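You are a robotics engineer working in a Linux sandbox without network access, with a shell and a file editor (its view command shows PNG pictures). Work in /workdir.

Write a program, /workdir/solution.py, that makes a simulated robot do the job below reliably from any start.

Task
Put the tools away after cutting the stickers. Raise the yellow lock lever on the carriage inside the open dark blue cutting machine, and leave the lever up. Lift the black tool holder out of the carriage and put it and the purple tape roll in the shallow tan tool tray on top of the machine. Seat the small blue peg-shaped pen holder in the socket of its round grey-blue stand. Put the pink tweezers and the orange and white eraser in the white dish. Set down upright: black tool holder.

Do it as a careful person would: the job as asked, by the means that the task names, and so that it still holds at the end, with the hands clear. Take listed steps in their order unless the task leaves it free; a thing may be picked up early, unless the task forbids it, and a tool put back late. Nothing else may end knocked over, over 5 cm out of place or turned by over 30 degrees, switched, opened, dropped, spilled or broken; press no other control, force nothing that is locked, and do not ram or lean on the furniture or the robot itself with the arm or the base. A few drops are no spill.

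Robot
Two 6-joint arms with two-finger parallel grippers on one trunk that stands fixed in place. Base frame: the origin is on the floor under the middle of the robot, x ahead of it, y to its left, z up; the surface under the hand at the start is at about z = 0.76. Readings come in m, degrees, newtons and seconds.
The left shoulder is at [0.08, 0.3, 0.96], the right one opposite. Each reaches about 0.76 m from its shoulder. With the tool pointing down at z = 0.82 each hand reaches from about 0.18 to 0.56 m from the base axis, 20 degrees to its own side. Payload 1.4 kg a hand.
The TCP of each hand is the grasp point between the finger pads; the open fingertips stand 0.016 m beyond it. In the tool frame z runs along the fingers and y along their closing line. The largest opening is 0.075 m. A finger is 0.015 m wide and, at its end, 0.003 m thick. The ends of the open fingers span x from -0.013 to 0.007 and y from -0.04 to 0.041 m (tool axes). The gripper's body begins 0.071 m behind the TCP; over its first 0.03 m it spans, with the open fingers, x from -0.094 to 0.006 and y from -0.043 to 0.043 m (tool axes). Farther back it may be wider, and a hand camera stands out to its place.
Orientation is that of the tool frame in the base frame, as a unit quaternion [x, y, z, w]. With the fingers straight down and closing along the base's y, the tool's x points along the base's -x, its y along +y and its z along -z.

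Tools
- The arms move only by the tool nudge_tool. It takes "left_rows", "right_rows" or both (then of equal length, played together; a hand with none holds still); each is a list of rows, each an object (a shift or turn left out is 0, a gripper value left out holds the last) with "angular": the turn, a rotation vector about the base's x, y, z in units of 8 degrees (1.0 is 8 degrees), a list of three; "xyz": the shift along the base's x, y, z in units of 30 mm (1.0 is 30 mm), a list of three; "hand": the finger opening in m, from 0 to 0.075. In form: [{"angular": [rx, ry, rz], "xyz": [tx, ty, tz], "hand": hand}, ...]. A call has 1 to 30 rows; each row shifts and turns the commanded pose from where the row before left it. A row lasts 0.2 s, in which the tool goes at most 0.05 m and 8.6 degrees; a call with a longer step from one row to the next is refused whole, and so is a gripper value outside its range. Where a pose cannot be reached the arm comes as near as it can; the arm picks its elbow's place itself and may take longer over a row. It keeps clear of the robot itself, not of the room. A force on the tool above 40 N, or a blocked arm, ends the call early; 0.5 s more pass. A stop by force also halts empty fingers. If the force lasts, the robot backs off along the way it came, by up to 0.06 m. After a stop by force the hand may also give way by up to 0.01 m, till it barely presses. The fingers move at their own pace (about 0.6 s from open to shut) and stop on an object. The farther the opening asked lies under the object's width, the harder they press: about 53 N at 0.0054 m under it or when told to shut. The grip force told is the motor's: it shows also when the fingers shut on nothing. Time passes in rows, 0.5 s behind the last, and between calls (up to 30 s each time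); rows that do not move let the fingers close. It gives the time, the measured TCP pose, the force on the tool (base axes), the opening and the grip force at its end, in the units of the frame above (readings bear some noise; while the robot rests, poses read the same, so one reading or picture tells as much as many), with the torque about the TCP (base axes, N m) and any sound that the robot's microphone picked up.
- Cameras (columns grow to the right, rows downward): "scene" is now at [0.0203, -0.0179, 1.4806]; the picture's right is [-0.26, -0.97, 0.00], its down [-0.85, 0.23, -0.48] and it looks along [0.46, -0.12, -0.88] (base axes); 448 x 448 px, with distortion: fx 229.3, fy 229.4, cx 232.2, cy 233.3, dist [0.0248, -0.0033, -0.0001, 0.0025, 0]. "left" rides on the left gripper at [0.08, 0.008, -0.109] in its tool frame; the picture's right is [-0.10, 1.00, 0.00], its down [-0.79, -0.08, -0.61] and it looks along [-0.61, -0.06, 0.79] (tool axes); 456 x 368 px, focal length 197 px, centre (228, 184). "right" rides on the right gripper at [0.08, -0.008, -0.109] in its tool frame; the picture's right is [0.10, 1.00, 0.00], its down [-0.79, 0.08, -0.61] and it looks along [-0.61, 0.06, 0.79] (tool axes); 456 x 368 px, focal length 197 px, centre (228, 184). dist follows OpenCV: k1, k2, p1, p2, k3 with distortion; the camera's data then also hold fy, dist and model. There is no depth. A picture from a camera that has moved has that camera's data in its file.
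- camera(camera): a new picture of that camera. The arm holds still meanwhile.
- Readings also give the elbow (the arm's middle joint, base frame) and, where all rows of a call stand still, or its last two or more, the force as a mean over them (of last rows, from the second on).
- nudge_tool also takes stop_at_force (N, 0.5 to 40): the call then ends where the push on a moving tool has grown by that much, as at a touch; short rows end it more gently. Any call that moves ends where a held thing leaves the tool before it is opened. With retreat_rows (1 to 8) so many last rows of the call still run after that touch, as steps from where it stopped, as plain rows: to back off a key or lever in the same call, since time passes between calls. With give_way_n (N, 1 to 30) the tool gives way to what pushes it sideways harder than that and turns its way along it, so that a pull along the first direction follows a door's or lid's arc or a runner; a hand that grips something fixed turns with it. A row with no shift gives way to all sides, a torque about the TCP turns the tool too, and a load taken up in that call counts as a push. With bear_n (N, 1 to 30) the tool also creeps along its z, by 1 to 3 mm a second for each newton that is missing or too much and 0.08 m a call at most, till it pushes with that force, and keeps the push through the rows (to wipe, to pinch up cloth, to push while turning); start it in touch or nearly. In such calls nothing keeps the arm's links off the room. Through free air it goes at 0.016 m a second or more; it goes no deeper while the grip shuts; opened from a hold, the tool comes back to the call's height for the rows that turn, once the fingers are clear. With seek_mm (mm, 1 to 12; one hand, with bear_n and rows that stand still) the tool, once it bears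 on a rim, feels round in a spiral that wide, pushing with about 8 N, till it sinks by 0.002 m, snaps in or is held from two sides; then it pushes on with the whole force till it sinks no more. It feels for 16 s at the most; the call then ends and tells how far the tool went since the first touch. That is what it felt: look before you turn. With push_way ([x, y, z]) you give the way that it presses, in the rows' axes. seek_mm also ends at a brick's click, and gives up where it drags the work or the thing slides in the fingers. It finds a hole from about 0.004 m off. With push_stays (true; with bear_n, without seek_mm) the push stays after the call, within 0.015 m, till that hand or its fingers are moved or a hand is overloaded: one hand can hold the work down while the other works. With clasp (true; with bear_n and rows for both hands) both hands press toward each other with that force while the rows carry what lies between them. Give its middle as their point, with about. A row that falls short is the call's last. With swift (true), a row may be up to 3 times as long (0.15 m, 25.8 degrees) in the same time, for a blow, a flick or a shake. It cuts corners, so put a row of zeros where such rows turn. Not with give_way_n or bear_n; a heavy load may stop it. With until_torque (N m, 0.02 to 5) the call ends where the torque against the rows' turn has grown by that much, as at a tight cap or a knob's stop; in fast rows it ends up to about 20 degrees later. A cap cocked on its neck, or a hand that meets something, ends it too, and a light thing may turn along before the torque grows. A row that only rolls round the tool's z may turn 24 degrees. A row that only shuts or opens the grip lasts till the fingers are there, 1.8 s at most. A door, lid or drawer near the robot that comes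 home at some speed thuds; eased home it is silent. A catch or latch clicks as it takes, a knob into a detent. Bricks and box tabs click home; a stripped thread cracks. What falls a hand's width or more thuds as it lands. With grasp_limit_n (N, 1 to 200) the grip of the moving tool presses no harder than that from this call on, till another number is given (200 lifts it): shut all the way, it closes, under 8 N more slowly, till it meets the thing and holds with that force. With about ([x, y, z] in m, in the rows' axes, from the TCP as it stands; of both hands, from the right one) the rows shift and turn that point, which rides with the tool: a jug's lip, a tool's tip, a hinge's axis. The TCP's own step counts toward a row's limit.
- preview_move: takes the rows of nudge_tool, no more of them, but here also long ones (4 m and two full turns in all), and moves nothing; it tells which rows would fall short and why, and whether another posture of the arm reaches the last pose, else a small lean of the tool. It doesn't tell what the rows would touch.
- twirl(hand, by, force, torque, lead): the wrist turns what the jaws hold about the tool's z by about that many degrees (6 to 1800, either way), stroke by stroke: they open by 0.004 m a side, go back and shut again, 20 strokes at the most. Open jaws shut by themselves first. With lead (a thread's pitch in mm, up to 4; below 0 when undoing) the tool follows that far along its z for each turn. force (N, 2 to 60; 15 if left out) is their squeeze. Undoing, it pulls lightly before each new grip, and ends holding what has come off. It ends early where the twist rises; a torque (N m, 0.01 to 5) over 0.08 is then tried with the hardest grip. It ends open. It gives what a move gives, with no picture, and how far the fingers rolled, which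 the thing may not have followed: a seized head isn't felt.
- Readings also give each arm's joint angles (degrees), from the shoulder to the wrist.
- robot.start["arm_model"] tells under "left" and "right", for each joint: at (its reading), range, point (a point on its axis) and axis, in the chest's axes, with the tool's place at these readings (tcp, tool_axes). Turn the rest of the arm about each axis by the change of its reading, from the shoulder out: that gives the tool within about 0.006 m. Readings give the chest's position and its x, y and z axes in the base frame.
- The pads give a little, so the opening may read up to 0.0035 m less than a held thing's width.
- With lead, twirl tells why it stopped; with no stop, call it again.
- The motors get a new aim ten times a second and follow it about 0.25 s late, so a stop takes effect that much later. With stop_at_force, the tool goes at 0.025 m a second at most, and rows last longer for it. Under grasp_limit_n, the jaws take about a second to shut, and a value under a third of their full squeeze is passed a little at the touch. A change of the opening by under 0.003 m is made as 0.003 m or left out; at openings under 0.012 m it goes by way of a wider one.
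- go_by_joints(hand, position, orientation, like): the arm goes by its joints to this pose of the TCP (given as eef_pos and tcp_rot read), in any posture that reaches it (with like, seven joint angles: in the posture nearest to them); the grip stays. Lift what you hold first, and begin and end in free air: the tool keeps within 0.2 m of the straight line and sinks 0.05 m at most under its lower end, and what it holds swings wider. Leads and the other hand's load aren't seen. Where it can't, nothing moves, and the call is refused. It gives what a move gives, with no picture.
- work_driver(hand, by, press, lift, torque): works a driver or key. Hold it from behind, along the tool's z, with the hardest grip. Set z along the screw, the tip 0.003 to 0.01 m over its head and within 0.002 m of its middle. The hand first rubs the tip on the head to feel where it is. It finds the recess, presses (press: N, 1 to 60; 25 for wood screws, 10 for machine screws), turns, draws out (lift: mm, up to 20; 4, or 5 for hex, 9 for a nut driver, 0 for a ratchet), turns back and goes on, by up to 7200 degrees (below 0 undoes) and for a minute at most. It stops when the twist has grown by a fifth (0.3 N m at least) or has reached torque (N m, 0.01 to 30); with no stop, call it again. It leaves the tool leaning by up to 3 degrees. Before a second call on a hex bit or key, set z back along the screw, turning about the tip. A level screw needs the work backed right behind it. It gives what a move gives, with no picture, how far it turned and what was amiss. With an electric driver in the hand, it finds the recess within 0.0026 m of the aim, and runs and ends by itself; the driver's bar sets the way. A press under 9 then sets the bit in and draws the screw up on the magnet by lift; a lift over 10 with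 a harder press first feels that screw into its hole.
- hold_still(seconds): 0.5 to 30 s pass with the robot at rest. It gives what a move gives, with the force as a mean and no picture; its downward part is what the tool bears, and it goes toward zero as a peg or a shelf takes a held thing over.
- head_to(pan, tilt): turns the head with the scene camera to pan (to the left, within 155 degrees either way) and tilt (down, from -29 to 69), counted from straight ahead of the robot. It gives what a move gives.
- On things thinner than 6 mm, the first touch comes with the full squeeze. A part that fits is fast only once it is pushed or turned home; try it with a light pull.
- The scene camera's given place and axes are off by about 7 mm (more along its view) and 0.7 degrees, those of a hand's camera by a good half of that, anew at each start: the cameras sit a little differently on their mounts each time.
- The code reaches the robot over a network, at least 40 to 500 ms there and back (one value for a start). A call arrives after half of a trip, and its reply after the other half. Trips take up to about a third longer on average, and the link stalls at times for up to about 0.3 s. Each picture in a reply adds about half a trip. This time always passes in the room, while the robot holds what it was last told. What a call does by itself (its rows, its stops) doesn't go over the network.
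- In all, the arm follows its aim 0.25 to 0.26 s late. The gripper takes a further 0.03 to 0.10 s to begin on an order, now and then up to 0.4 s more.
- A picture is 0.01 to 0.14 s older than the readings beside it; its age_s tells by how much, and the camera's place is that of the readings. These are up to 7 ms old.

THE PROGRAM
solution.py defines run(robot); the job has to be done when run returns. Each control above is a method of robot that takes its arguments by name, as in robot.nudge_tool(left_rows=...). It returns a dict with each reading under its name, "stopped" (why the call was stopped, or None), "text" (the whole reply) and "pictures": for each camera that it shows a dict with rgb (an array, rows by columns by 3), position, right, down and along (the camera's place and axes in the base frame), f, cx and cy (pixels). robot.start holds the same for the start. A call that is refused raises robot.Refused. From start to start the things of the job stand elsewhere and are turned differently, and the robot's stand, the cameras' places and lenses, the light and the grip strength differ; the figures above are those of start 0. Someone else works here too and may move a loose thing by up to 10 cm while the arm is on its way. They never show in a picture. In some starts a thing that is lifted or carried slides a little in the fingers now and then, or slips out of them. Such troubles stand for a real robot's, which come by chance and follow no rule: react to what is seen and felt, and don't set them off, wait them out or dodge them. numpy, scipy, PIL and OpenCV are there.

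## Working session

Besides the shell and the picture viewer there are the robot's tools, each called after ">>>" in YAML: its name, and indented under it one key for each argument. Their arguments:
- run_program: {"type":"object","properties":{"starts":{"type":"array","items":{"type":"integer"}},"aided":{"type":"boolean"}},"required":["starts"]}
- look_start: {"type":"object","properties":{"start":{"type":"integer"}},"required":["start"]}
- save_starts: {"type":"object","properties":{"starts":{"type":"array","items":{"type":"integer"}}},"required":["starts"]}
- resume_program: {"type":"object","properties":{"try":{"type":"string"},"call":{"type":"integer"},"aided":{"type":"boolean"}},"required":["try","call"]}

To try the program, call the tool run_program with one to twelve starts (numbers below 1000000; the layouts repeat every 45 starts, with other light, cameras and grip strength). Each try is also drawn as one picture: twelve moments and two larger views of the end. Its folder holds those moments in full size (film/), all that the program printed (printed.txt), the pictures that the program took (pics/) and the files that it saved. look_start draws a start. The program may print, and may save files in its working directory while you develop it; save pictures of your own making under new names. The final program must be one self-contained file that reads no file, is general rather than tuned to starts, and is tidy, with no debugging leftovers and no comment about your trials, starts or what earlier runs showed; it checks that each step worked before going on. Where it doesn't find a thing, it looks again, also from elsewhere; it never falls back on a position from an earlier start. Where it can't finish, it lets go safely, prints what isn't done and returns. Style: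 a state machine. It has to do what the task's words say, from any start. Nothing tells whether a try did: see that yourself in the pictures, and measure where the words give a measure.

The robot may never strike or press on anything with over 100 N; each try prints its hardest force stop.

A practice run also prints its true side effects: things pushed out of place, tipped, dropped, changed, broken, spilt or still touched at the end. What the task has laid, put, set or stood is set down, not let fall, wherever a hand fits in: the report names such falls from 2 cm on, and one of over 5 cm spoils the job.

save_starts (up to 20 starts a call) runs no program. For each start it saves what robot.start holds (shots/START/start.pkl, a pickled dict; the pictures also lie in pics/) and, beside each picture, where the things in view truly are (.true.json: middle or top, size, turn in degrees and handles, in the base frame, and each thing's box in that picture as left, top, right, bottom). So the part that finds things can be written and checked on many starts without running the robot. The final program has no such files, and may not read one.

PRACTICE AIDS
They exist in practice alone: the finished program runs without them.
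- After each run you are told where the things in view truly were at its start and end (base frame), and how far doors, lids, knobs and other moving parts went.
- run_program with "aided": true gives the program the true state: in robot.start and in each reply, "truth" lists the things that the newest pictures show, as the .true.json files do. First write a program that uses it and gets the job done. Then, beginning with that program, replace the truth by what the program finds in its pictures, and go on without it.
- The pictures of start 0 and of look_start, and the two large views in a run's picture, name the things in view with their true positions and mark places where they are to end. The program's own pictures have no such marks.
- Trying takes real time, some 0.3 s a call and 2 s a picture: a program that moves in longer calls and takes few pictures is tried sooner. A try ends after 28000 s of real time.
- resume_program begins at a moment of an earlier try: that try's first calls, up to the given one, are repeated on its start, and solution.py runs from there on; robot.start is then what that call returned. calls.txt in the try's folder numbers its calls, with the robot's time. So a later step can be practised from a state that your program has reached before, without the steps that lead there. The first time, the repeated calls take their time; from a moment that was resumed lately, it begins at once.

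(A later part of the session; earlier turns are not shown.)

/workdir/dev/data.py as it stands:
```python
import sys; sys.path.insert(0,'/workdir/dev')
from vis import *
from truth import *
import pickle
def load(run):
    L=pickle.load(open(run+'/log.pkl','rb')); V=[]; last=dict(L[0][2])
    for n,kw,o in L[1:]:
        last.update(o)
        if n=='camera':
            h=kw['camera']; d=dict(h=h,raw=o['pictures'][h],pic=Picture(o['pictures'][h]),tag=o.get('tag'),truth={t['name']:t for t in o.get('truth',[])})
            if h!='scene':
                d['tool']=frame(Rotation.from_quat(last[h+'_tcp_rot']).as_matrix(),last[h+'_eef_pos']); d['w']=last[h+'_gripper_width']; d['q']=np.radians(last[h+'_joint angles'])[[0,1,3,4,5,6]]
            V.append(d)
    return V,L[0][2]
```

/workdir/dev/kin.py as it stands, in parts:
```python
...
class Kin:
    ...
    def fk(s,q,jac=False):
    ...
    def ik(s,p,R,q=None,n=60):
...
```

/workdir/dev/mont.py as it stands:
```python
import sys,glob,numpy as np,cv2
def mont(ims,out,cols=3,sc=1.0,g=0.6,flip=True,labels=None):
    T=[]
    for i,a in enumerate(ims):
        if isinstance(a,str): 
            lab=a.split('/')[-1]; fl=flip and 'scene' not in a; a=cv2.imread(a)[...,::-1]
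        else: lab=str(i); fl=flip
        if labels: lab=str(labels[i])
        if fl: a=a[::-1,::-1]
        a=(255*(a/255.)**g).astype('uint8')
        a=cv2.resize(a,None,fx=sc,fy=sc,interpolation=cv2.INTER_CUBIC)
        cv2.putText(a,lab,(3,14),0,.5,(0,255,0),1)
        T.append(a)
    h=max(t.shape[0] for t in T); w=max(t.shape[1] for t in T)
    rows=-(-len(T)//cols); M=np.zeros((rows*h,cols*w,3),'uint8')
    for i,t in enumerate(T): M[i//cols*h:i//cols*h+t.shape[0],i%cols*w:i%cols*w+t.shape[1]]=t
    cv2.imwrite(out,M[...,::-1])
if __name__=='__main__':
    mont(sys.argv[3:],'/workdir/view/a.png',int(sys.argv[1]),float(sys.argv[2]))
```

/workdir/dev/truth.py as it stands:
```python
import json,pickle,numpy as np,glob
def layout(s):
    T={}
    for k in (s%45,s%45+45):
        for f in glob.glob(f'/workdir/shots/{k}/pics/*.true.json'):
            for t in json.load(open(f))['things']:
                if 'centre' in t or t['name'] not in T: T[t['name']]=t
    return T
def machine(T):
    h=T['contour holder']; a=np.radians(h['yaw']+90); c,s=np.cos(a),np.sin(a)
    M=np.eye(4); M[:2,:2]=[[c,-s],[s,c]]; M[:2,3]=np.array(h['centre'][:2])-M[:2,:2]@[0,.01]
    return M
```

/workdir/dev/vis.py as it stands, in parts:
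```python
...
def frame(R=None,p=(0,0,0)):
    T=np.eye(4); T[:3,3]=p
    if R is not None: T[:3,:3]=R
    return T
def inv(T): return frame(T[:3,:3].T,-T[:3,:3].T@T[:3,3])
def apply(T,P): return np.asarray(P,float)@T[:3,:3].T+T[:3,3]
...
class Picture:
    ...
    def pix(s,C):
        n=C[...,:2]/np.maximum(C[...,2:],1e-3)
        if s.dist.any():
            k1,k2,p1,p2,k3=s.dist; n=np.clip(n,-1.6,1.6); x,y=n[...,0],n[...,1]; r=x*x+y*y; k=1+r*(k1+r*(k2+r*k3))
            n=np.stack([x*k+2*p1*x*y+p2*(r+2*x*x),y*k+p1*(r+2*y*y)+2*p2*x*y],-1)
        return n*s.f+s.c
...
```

```bash
cd /workdir/dev; cat > t2.py <<'E'
from data import *
from kin import Kin
np.set_printoptions(precision=2,suppress=True,linewidth=170)
F,MT=pickle.load(open('mounts.pkl','rb')); D=pickle.load(open('/tmp/D.pkl','rb'))
gauge=frame(p=(-.001,0,.0015))
out=[]
for s in (7,30,29,23,3,37):
    V,st=load('/workdir/runs/008_start%d'%s)
    for h in('left','right'):
        K=Kin(st,h); E=[]
        for d in D:
            if d['s']!=s or d['h']!=h or d['ok']<.6: continue
            Tt=d['TM']@d['T']@inv(gauge@MT[s,h])
            q,e=K.ik(d['tool'][:3,3],d['tool'][:3,:3],d['q']); q2,e=K.ik(Tt[:3,3],Tt[:3,:3],q)
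            p,R,J,P=K.fk(q,True)
            E.append(np.degrees(q2-q)); out.append(dict(s=s,h=h,q=q,Tt=Tt,tool=d['tool'],J=J,P=P,cov=d['o']['cov'],dq=q2-q,K=K,tag=d['tag']))
            if s in(7,) : print('  ',np.degrees(q).round(),E[-1],(Tt-d['tool'])[:3,3]*1e3,np.sqrt(np.diag(d['o']['cov']))[[0,1,2]]*57)
        print(s,h,len(E),'mean',np.mean(E,0),'sd',np.std(E,0))
pickle.dump(out,open('/tmp/E.pkl','wb'))
E
python t2.py
```

```text
   [ 33.  56.  28.  85. 106.  54.] [-1.09  1.16 -0.89  0.12 -0.91 -0.6 ] [ 4.74  5.35 -5.91] [0.07 0.09 0.07]
   [ 26.  29. 110. -26. 120.  12.] [-0.31  1.34 -1.94  1.68 -0.89 -0.21] [ 4.84 -1.54 -4.87] [0.05 0.2  0.14]
   [  6.  16. 100.  21.  92.   2.] [-0.35  1.28 -0.79  0.05 -1.06  0.05] [ 3.26 -0.52 -5.  ] [0.07 0.18 0.07]
   [ 36.  33.  76.  53. 103.  33.] [-1.15  1.01 -0.41 -0.11 -0.9  -0.89] [ 4.89  5.17 -5.74] [0.09 0.08 0.11]
   [ 9. 27. 90. 34. 98. 13.] [-0.5   1.43 -1.71  0.94 -1.28 -0.13] [ 3.53 -0.   -2.98] [0.07 0.17 0.1 ]
   [12. 49. 49. 75. 89. -8.] [-0.65  2.81 -4.54  2.38 -0.74  0.03] [ 5.19  2.04 -2.18] [0.1  0.18 0.07]
   [ 22.  17. 114.   8. 134.  38.] [-1.08  1.62 -1.36 -0.08 -1.48 -0.62] [ 6.85  2.63 -5.56] [0.1  0.14 0.13]
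   [ 43.  33.  90.  28. 151.  57.] [-1.41  0.2   1.55 -3.9  -1.24 -3.04] [ 7.22  6.79 -7.38] [0.05 0.09 0.11]
   [ 19.  45.  53.  44.  78. -15.] [-0.44  0.78 -0.47  0.23 -0.78 -0.37] [ 1.37  2.03 -4.7 ] [0.07 0.11 0.08]
   [26. 44. 86. -4. 99.  6.] [-0.56  1.3  -1.37  0.67 -1.06 -0.48] [ 3.74  1.7  -5.82] [0.05 0.14 0.11]
   [23. 50. 76. -1. 92.  2.] [-0.51  1.86 -2.54  1.13 -1.06 -0.67] [ 5.93  0.82 -5.24] [0.04 0.14 0.08]
   [ 27.  52.  75.  -1. 113.  16.] [-1.08  1.56 -2.25  1.35 -1.7  -0.88] [ 6.56  5.24 -5.76] [0.04 0.23 0.12]
   [ 26.  41.  79.   1. 103.   8.] [-0.24  1.02 -0.2  -0.54 -0.55 -0.64] [ 2.22  0.6  -7.57] [0.05 0.24 0.1 ]
   [13. 45. 69.  1. 93.  1.] [-1.04  1.18 -0.5  -0.71 -2.27 -0.66] [ 4.52  5.01 -6.86] [0.09 0.13 0.31]
7 left 14 mean [-0.74  1.33 -1.24  0.23 -1.14 -0.65] sd [0.37 0.56 1.35 1.42 0.43 0.72]
   [ 48.  25.  97.   5. 137.  29.] [ 0.14  0.15  1.17 -3.26  0.41 -0.02] [ 2.06  2.79 -0.56] [0.06 0.14 0.12]
   [40. 25. 92. 23. 93.  3.] [ 0.38  0.04  1.09 -2.4   0.82  0.67] [ 1.89  3.46 -2.04] [0.08 0.1  0.15]
   [ 37.  40.  53.  47. 122.  32.] [ 0.58 -0.47  1.83 -2.78  0.66  0.79] [ 1.26  6.36 -0.95] [0.09 0.19 0.15]
   [ 35.  34.  64.  41. 137.  40.] [ 2.75  3.24 -3.95  2.38  4.51  4.63] [-2.55 19.28 -2.32] [0.26 0.25 0.52]
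   [ 39.  47.  64.  21. 142.  35.] [ 0.41  0.34  0.48 -2.22  1.18  1.03] [ 1.83  4.2  -0.16] [0.07 0.16 0.19]
   [ 22.  -5. 138. -18.  82.  -4.] [-0.32 -0.17  0.69 -1.39 -0.3   0.39] [ 0.57 -1.    0.99] [0.07 0.1  0.14]
   [26. 58. 28. 80. 96. 24.] [ 0.42 -0.63  1.21 -2.52  0.5   1.19] [5.66 6.27 0.84] [0.06 0.11 0.05]
   [ 21.  29. 101.  -4.  96.   4.] [ 0.39  0.08  0.61 -1.95  0.22  0.84] [1.42 4.5  0.96] [0.05 0.2  0.06]
   [22. 48. 50. 76. 96. 50.] [ 0.36 -0.45  1.31 -2.54  0.45  1.13] [ 5.43  4.45 -2.4 ] [0.15 0.17 0.1 ]
7 right 9 mean [ 0.57  0.24  0.49 -1.85  0.94  1.18] sd [0.81 1.11 1.62 1.58 1.32 1.27]
30 left 14 mean [-1.35  0.99 -0.21 -0.49 -1.95 -1.45] sd [0.33 0.42 1.03 0.79 0.44 0.42]
30 right 9 mean [-0.76  2.85 -2.89  2.09  0.86  1.08] sd [0.39 0.5  1.33 1.24 0.2  0.56]
29 left 14 mean [ 1.1  -1.5   2.75 -3.67  1.69 -4.51] sd [0.38 1.34 2.36 1.54 0.6  0.49]
29 right 9 mean [ 1.25 -1.73  3.8  -4.65  2.34  0.11] sd [0.25 2.37 4.73 2.89 0.48 0.8 ]
23 left 14 mean [-0.45  0.41  0.17 -0.98 -0.84 -1.15] sd [0.48 0.54 1.08 1.19 0.87 0.95]
23 right 8 mean [-0.22  3.58 -4.32  3.06  1.06 -3.98] sd [0.91 0.62 0.88 1.18 0.56 1.26]
3 left 14 mean [-0.97  0.36  0.48 -1.18 -1.95  0.33] sd [0.24 0.95 1.91 1.2  0.41 0.32]
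3 right 9 mean [ 0.26  1.42 -1.42  0.03  0.9  -1.01] sd [0.15 0.9  1.93 0.96 0.17 0.27]
37 left 14 mean [ 0.04  0.2   0.31 -1.09  0.46  0.01] sd [0.22 0.38 0.78 0.83 0.27 0.28]
37 right 9 mean [-0.3  -1.    2.88 -3.46 -0.3   3.26] sd [0.25 0.9  2.16 1.73 0.24 0.5 ]
```

```bash
cd /workdir/dev; cat > t3.py <<'E'
from data import *
import itertools
np.set_printoptions(precision=2,suppress=True,linewidth=170)
E=pickle.load(open('/tmp/E.pkl','rb'))
keys=sorted({(e['s'],e['h']) for e in E})
for e in E:
    e['r']=Rotation.from_matrix(e['Tt'][:3,:3]@e['tool'][:3,:3].T).as_rotvec(); e['d']=(e['Tt']-e['tool'])[:3,3]
def skew(v): return np.array([[0,-v[2],v[1]],[v[2],0,-v[0]],[-v[1],v[0],0]])
def blocks(e):
    R=e['tool'][:3,:3];p=e['tool'][:3,3];J=e['J'];P=e['P'];Z=np.zeros((3,3))
    mass=[(P[2]*.5+P[1]*.5,1.2,2),(P[3]*.5+P[2]*.5,1.0,3),(P[4],.4,4),(p+R@[-.044,0,-.1],.8,6)]
    tau=np.array([sum(J[3:,j]@np.cross(c-P[j],[0,0,-9.81*m]) for c,m,n in mass if j<n) for j in range(6)]); e['tau']=tau
    return dict(joint=J,toolrot=np.r_[Z,R],tooltr=np.r_[R,Z],basetr=np.r_[np.eye(3),Z],baserot=np.r_[-skew(p-[.5,0,.8]),np.eye(3)],comp=J*tau,lash=J*np.tanh(tau/.1),scale=np.r_[p-[.68,0,.82],0,0,0][:,None],gain=J*(e['q']-np.radians([20,35,80,20,95,10])))
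B=[blocks(e) for e in E]
W=np.r_[[1/.001]*3,[1/.004]*3]
def fit(per,glob,show=False):
    rows=[];y=[]
    npar=sum(B[0][k].shape[1] for k in per); ng=sum(B[0][k].shape[1] for k in glob)
    for e,b in zip(E,B):
        A=np.zeros((6,len(keys)*npar+ng)); i=keys.index((e['s'],e['h'])); A[:,i*npar:(i+1)*npar]=np.hstack([b[k] for k in per])
        if ng: A[:,-ng:]=np.hstack([b[k] for k in glob])
        rows.append(A*W[:,None]); y.append(np.r_[e['d'],e['r']]*W)
    A=np.vstack(rows);y=np.concatenate(y);w=np.ones(len(y))
    for _ in range(6):
        x=np.linalg.solve(A.T@(A*w[:,None])+np.eye(A.shape[1])/.03**2,A.T@(y*w)); r=y-A@x; w=1/(1+(r/1.5)**2)
    r=r.reshape(-1,6)/W*[1e3,1e3,1e3,57,57,57]
    print(per,glob,'mad',np.median(abs(r),0)*1.48,'p90',np.percentile(abs(r),90,axis=0))
    if show:
        print(x[:len(keys)*npar].reshape(len(keys),-1)*57); print(x[len(keys)*npar:]*57)
    return r
G=['basetr','baserot','scale']
fit(['joint'],[]);fit(['joint'],G);fit(['toolrot','basetr'],G);fit(['toolrot','tooltr'],G);fit(['joint'],G+['comp']);fit(['joint'],G+['comp','lash']);fit(['joint','tooltr'],G+['comp'],True);fit(['joint','toolrot','tooltr'],G+['comp']);fit(['joint','basetr'],G+['comp']);fit(['joint','comp'],G);fit(['joint','gain'],G+['comp']);fit(['joint','lash'],G+['comp'])
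E
python t3.py
```

```text
['joint'] [] mad [1.75 2.16 1.17 0.26 0.29 0.31] p90 [3.82 5.2  2.92 0.47 0.55 0.53]
['joint'] ['basetr', 'baserot', 'scale'] mad [0.95 2.16 1.33 0.19 0.25 0.2 ] p90 [2.43 3.85 2.5  0.37 0.55 0.4 ]
['toolrot', 'basetr'] ['basetr', 'baserot', 'scale'] mad [1.44 1.72 1.46 0.37 0.35 0.36] p90 [3.32 4.   3.14 1.02 0.75 0.71]
['toolrot', 'tooltr'] ['basetr', 'baserot', 'scale'] mad [1.07 1.84 1.26 0.38 0.33 0.35] p90 [2.58 4.45 3.49 0.97 0.75 0.71]
['joint'] ['basetr', 'baserot', 'scale', 'comp'] mad [1.02 2.1  0.97 0.12 0.26 0.2 ] p90 [2.21 3.89 2.44 0.32 0.55 0.38]
['joint'] ['basetr', 'baserot', 'scale', 'comp', 'lash'] mad [1.05 2.15 0.96 0.12 0.26 0.18] p90 [2.26 3.92 2.47 0.31 0.56 0.39]
['joint', 'tooltr'] ['basetr', 'baserot', 'scale', 'comp'] mad [0.77 1.7  0.9  0.13 0.24 0.18] p90 [1.85 3.89 2.35 0.3  0.53 0.42]
[[-0.78  0.21 -0.31  0.23 -2.16  1.   -0.02  0.01 -0.06]
 [ 0.16  0.55 -0.68  0.45  0.35 -0.74 -0.03 -0.01 -0.12]
 [-0.56  0.34 -0.51  1.06 -1.42  0.   -0.12 -0.04  0.06]
 [ 0.37 -0.66  0.77 -1.23  0.07  1.25  0.01 -0.03 -0.05]
 [-0.18 -0.05  0.09 -0.18 -1.3  -0.6  -0.1  -0.   -0.08]
 [-0.12  1.59 -2.79  4.63  0.64 -3.13 -0.24  0.24  0.26]
 [ 0.66 -1.02  0.62 -1.6   1.15 -4.36  0.19 -0.09 -0.26]
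 [ 1.15 -0.97  0.59 -1.78  1.64  0.75  0.13 -0.09 -0.17]
 [-0.72  0.32 -0.39  0.85 -2.04 -0.45 -0.11  0.06 -0.03]
 [-0.75  1.28 -1.68  3.01  0.27  1.47 -0.17  0.17  0.03]
 [ 0.25 -0.01 -0.2   0.01  0.19  0.59 -0.03  0.02 -0.08]
 [-0.18 -0.63  0.49 -0.75 -0.74  3.75  0.14 -0.09  0.03]]
[ 0.47  0.09  0.11  0.03 -1.39  0.01 -0.36  0.    0.04  0.09  0.25  0.45 -0.  ]
['joint', 'toolrot', 'tooltr'] ['basetr', 'baserot', 'scale', 'comp'] mad [0.71 1.68 0.91 0.12 0.18 0.19] p90 [1.88 3.54 2.32 0.3  0.56 0.37]
['joint', 'basetr'] ['basetr', 'baserot', 'scale', 'comp'] mad [0.67 1.35 0.75 0.14 0.2  0.17] p90 [1.65 3.46 1.55 0.25 0.57 0.45]
['joint', 'comp'] ['basetr', 'baserot', 'scale'] mad [1.02 1.91 0.59 0.14 0.23 0.2 ] p90 [2.25 3.87 1.43 0.4  0.58 0.41]
['joint', 'gain'] ['basetr', 'baserot', 'scale', 'comp'] mad [0.8  1.74 0.62 0.14 0.24 0.2 ] p90 [2.23 3.64 1.58 0.3  0.56 0.45]
['joint', 'lash'] ['basetr', 'baserot', 'scale', 'comp'] mad [0.97 2.12 0.98 0.15 0.26 0.18] p90 [2.21 3.92 2.49 0.32 0.55 0.4 ]
```

```bash
cd /workdir/dev; cat > t4.py <<'E'
from data import *
from mont import mont
I=[];Lb=[]
def crop(v,c,r,S=330):
    pic=v['pic']; C=apply(inv(pic.T),c); u=pic.pix(C); R=r*pic.f[0]/C[2]
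    A=np.array([[2*R/S,0,u[0]-R],[0,2*R/S,u[1]-R]])
    return cv2.warpAffine(pic.rgb,A,(S,S),flags=cv2.INTER_CUBIC|cv2.WARP_INVERSE_MAP),C[2]
for s in (23,7,37,30,3):
    V,st=load('/workdir/runs/008_start%d'%s); T=layout(s)
    for v in V:
        if v['tag']=='pen holder' and s in(23,37,30) or (v['tag']=='holder stand' and s==7):
            a,z=crop(v,T['pen holder']['centre'],.042); I.append(a); Lb.append('%d %.2f'%(s,z))
    for v in [v for v in V if v['tag']=='near'][1:3]:
        if s!=3: a,z=crop(v,T['contour holder']['centre'],.042); I.append(a); Lb.append('%d %.2f'%(s,z))
mont(I,'/workdir/view/a.png',5,1,g=.5,labels=Lb)
E
python t4.py
```

```text
(no output)
```

View /workdir/view/a.png

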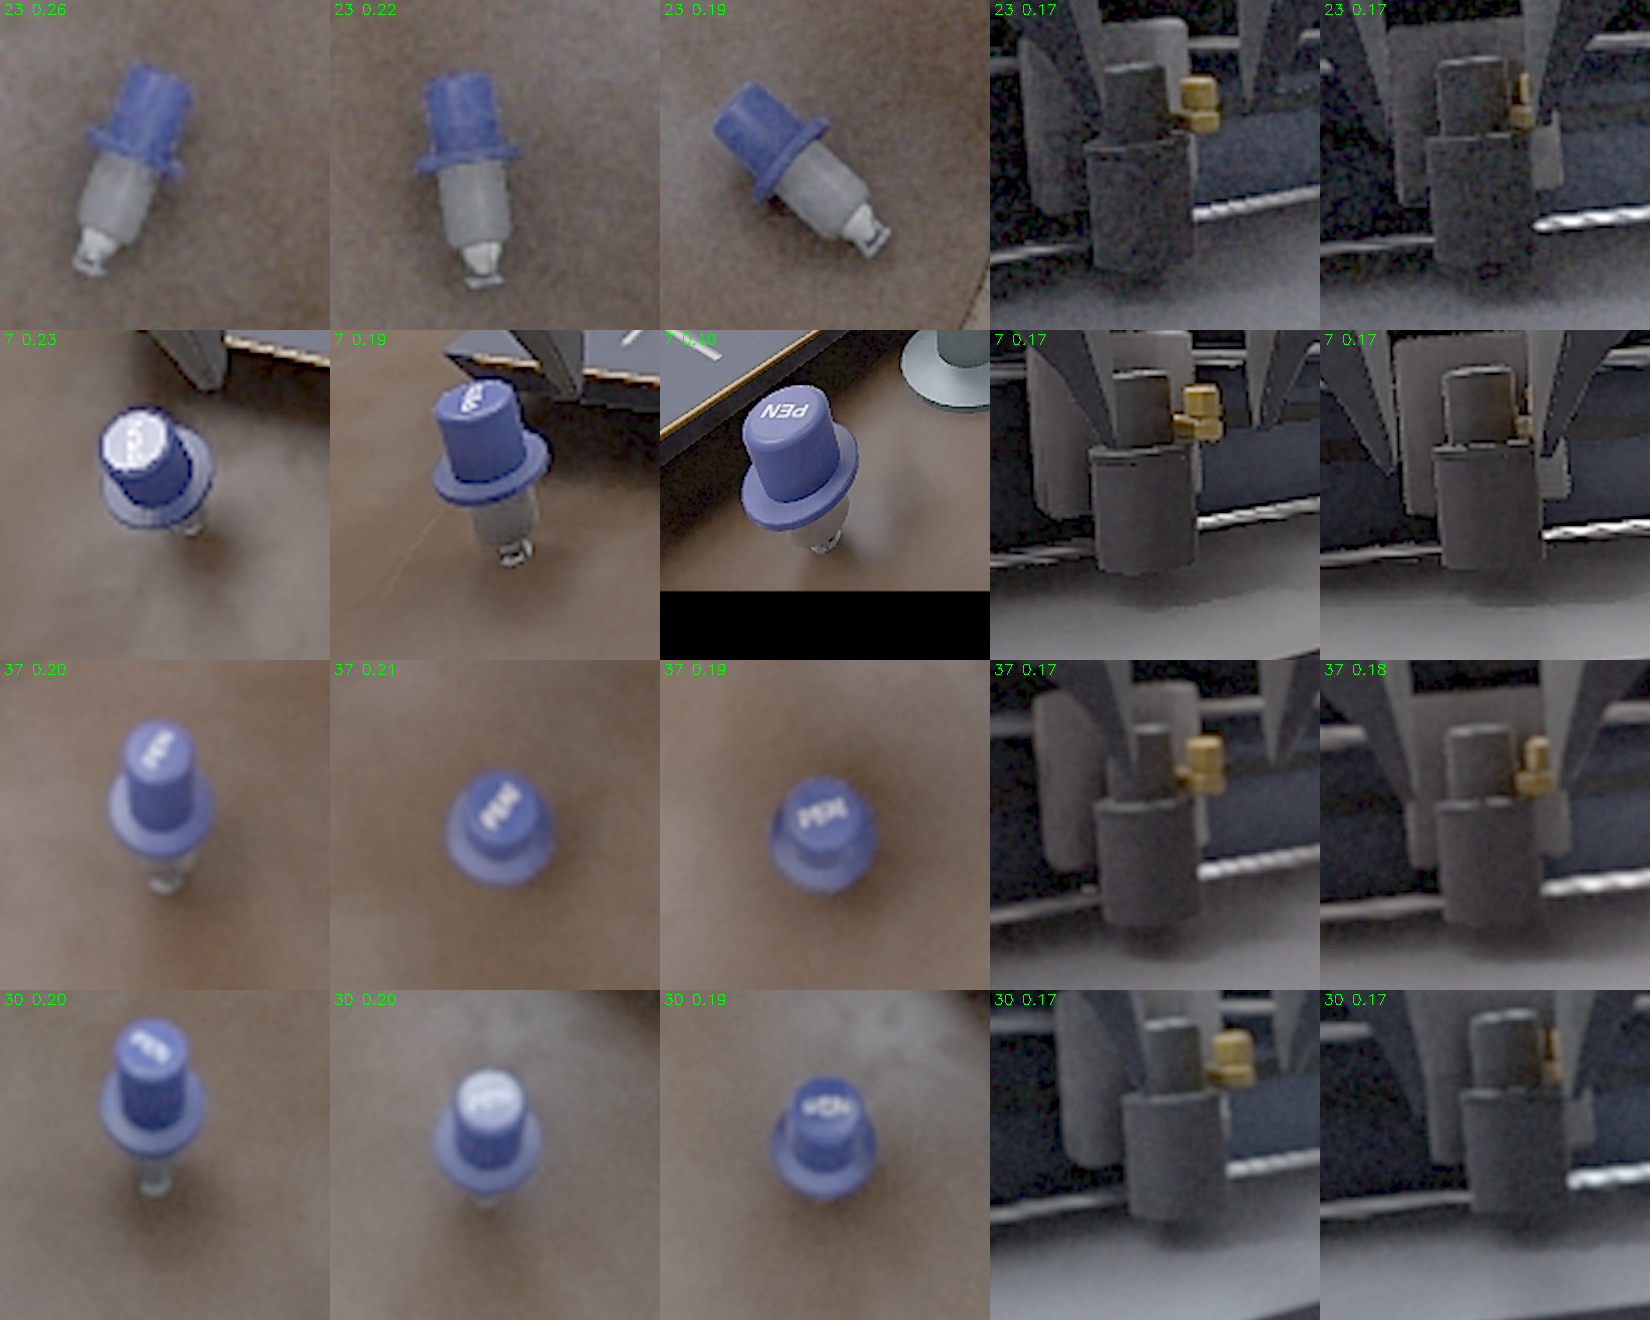

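```bash
cd /workdir/dev; cat > t5.py <<'E'
from data import *
from mont import mont
I=[];Lb=[]
def crop(v,c,r,S=200):
    pic=v['pic']; C=apply(inv(pic.T),c); u=pic.pix(C); R=r*pic.f[0]/C[2]
    A=np.array([[2*R/S,0,u[0]-R],[0,2*R/S,u[1]-R]])
    return cv2.warpAffine(pic.rgb,A,(S,S),flags=cv2.INTER_CUBIC|cv2.WARP_INVERSE_MAP)
def white(pic):
    g=pic.rgb.reshape(-1,3).astype(float); l=g.mean(1); ok=(g.max(1)<250)&(np.ptp(g,axis=1)<.25*l); g=g[ok]; l=l[ok]; m=np.median(g[l>np.percentile(l,60)]/l[l>np.percentile(l,60),None],0); return m
for s in (23,7,37,30,3,29):
    V,st=load('/workdir/runs/008_start%d'%s); T=layout(s)
    W={h:white([v for v in V if v['h']==h][0]['pic']) for h in('left','right','scene')}
    print(s,{h:np.round(w,2) for h,w in W.items()})
    for tag,r in (('washi tape',.05),('holder stand',.05),('craft tweezers',.08),('eraser',.06),('sorting dish',.09)):
        v=[v for v in V if v['tag']==tag][-1]; I.append(np.clip(crop(v,v['truth'].get(tag,T[tag]).get('centre',T[tag]['centre']),r)/W[v['h']],0,255)[::-1,::-1]); Lb.append(s)
    v=[v for v in V if v['tag']=='park'][0]
    for tag in('pen holder','craft tweezers','eraser'): I.append(np.clip(crop(v,T[tag]['centre'],.13)/W['scene'],0,255)); Lb.append(s)
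mont(I,'/workdir/view/a.png',8,1,g=.8,labels=Lb,flip=False)
E
python t5.py
```

```text
23 {'left': array([0.98, 0.99, 1.03]), 'right': array([0.99, 0.98, 1.03]), 'scene': array([1.02, 0.99, 0.99])}
7 {'left': array([1.03, 0.99, 0.97]), 'right': array([1.05, 1.  , 0.95]), 'scene': array([1.04, 1.  , 0.97])}
37 {'left': array([1.04, 0.99, 0.97]), 'right': array([1.03, 0.99, 0.98]), 'scene': array([1.04, 1.  , 0.97])}Traceback (most recent call last):
  File "/workdir/dev/t5.py", line 15, in <module>
    v=[v for v in V if v['tag']==tag][-1]; I.append(np.clip(crop(v,v['truth'].get(tag,T[tag]).get('centre',T[tag]['centre']),r)/W[v['h']],0,255)[::-1,::-1]); Lb.append(s)
                                                                                                           ~~~~~~^^^^^^^^^^
KeyError: 'centre'
```

View /workdir/view/a.png

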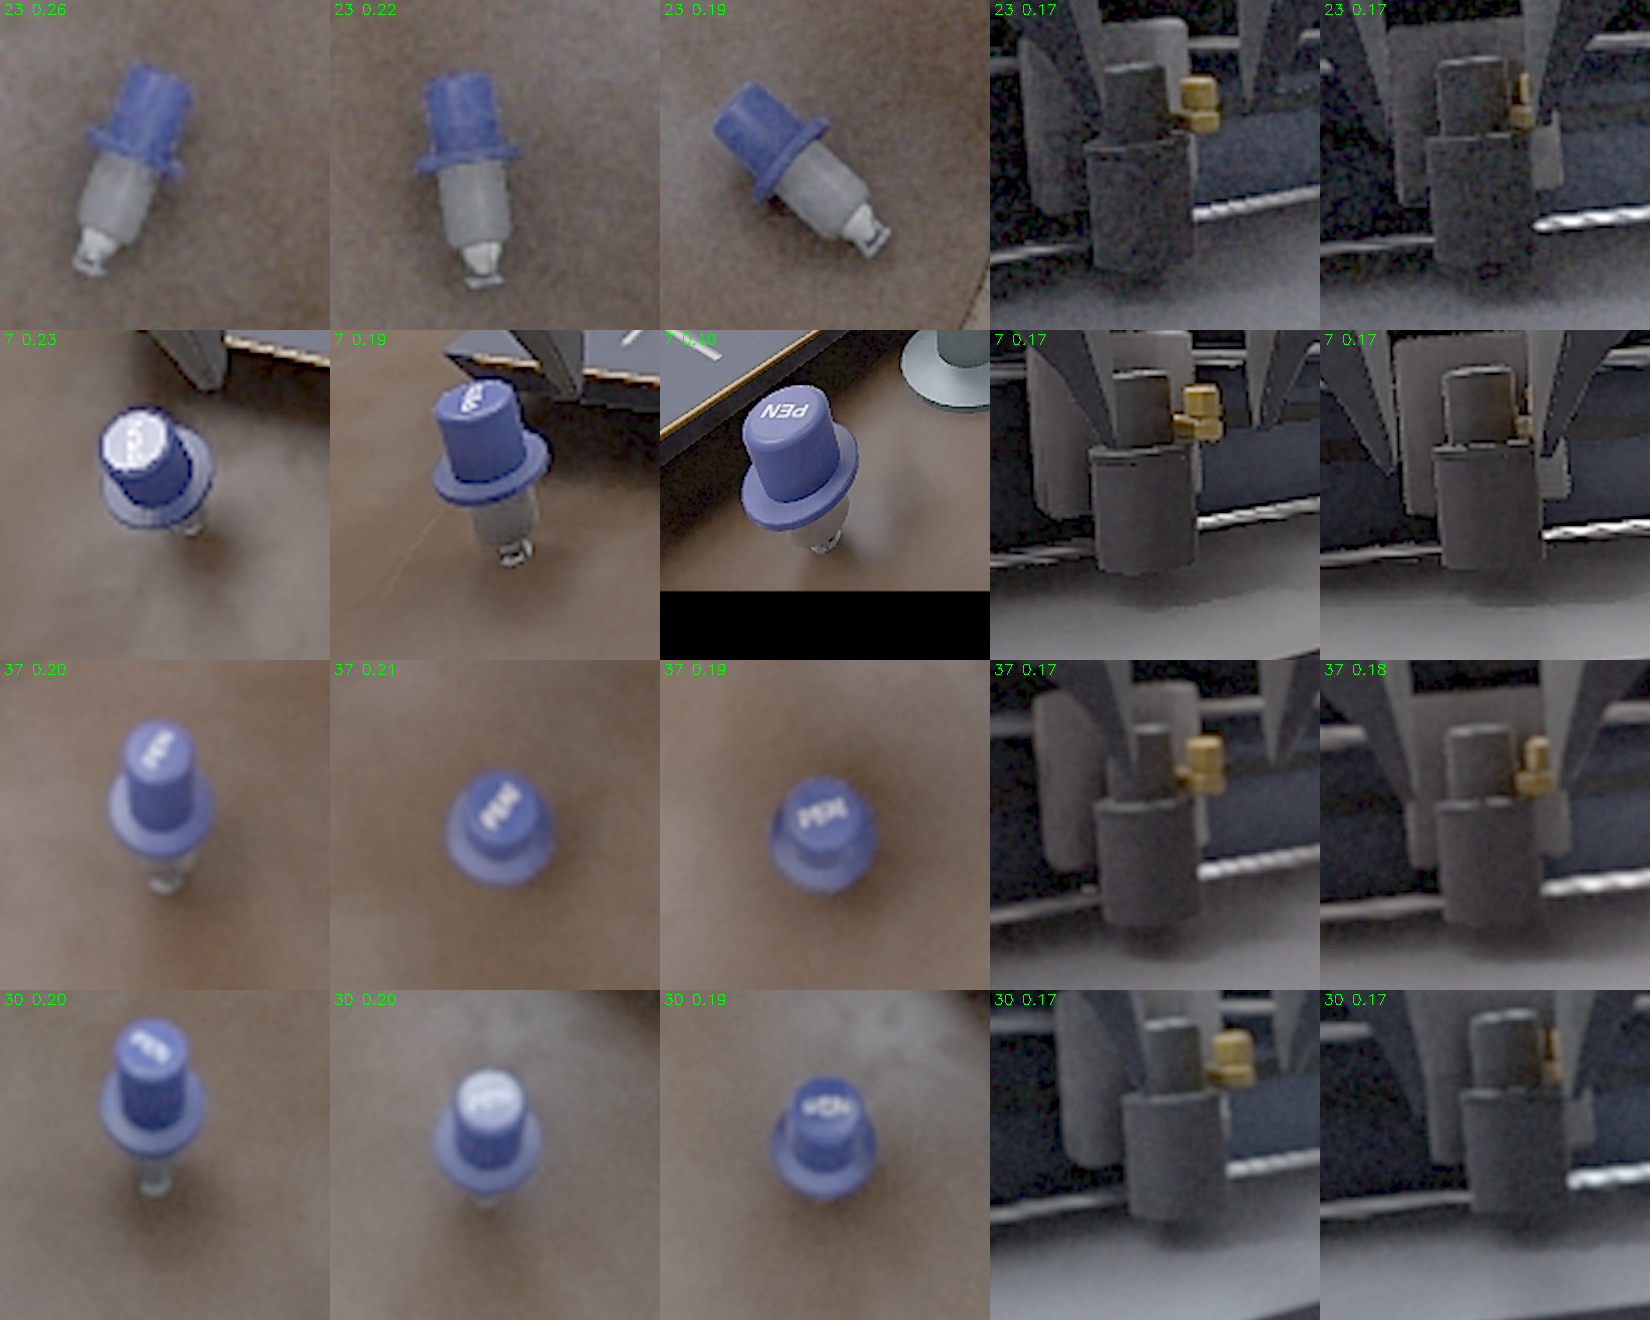

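```bash
cd /workdir/dev; sed -i "s/v\['truth'\].get(tag,T\[tag\]).get('centre',T\[tag\]\['centre'\])/ctr(v['truth'].get(tag,T[tag]))/; s/^I=\[\];Lb=\[\]/I=[];Lb=[]; ctr=lambda t:t.get('centre',t.get('top'))/" t5.py; rm ../view/a.png; python t5.py
```

```text
23 {'left': array([0.98, 0.99, 1.03]), 'right': array([0.99, 0.98, 1.03]), 'scene': array([1.02, 0.99, 0.99])}
7 {'left': array([1.03, 0.99, 0.97]), 'right': array([1.05, 1.  , 0.95]), 'scene': array([1.04, 1.  , 0.97])}
37 {'left': array([1.04, 0.99, 0.97]), 'right': array([1.03, 0.99, 0.98]), 'scene': array([1.04, 1.  , 0.97])}
30 {'left': array([0.97, 1.  , 1.03]), 'right': array([1.02, 1.01, 0.98]), 'scene': array([1.02, 0.99, 0.99])}
3 {'left': array([1.03, 1.  , 0.98]), 'right': array([1.08, 0.98, 0.94]), 'scene': array([1.07, 0.99, 0.94])}
29 {'left': array([1.06, 0.98, 0.96]), 'right': array([1.06, 0.98, 0.96]), 'scene': array([1.06, 0.99, 0.95])}
```

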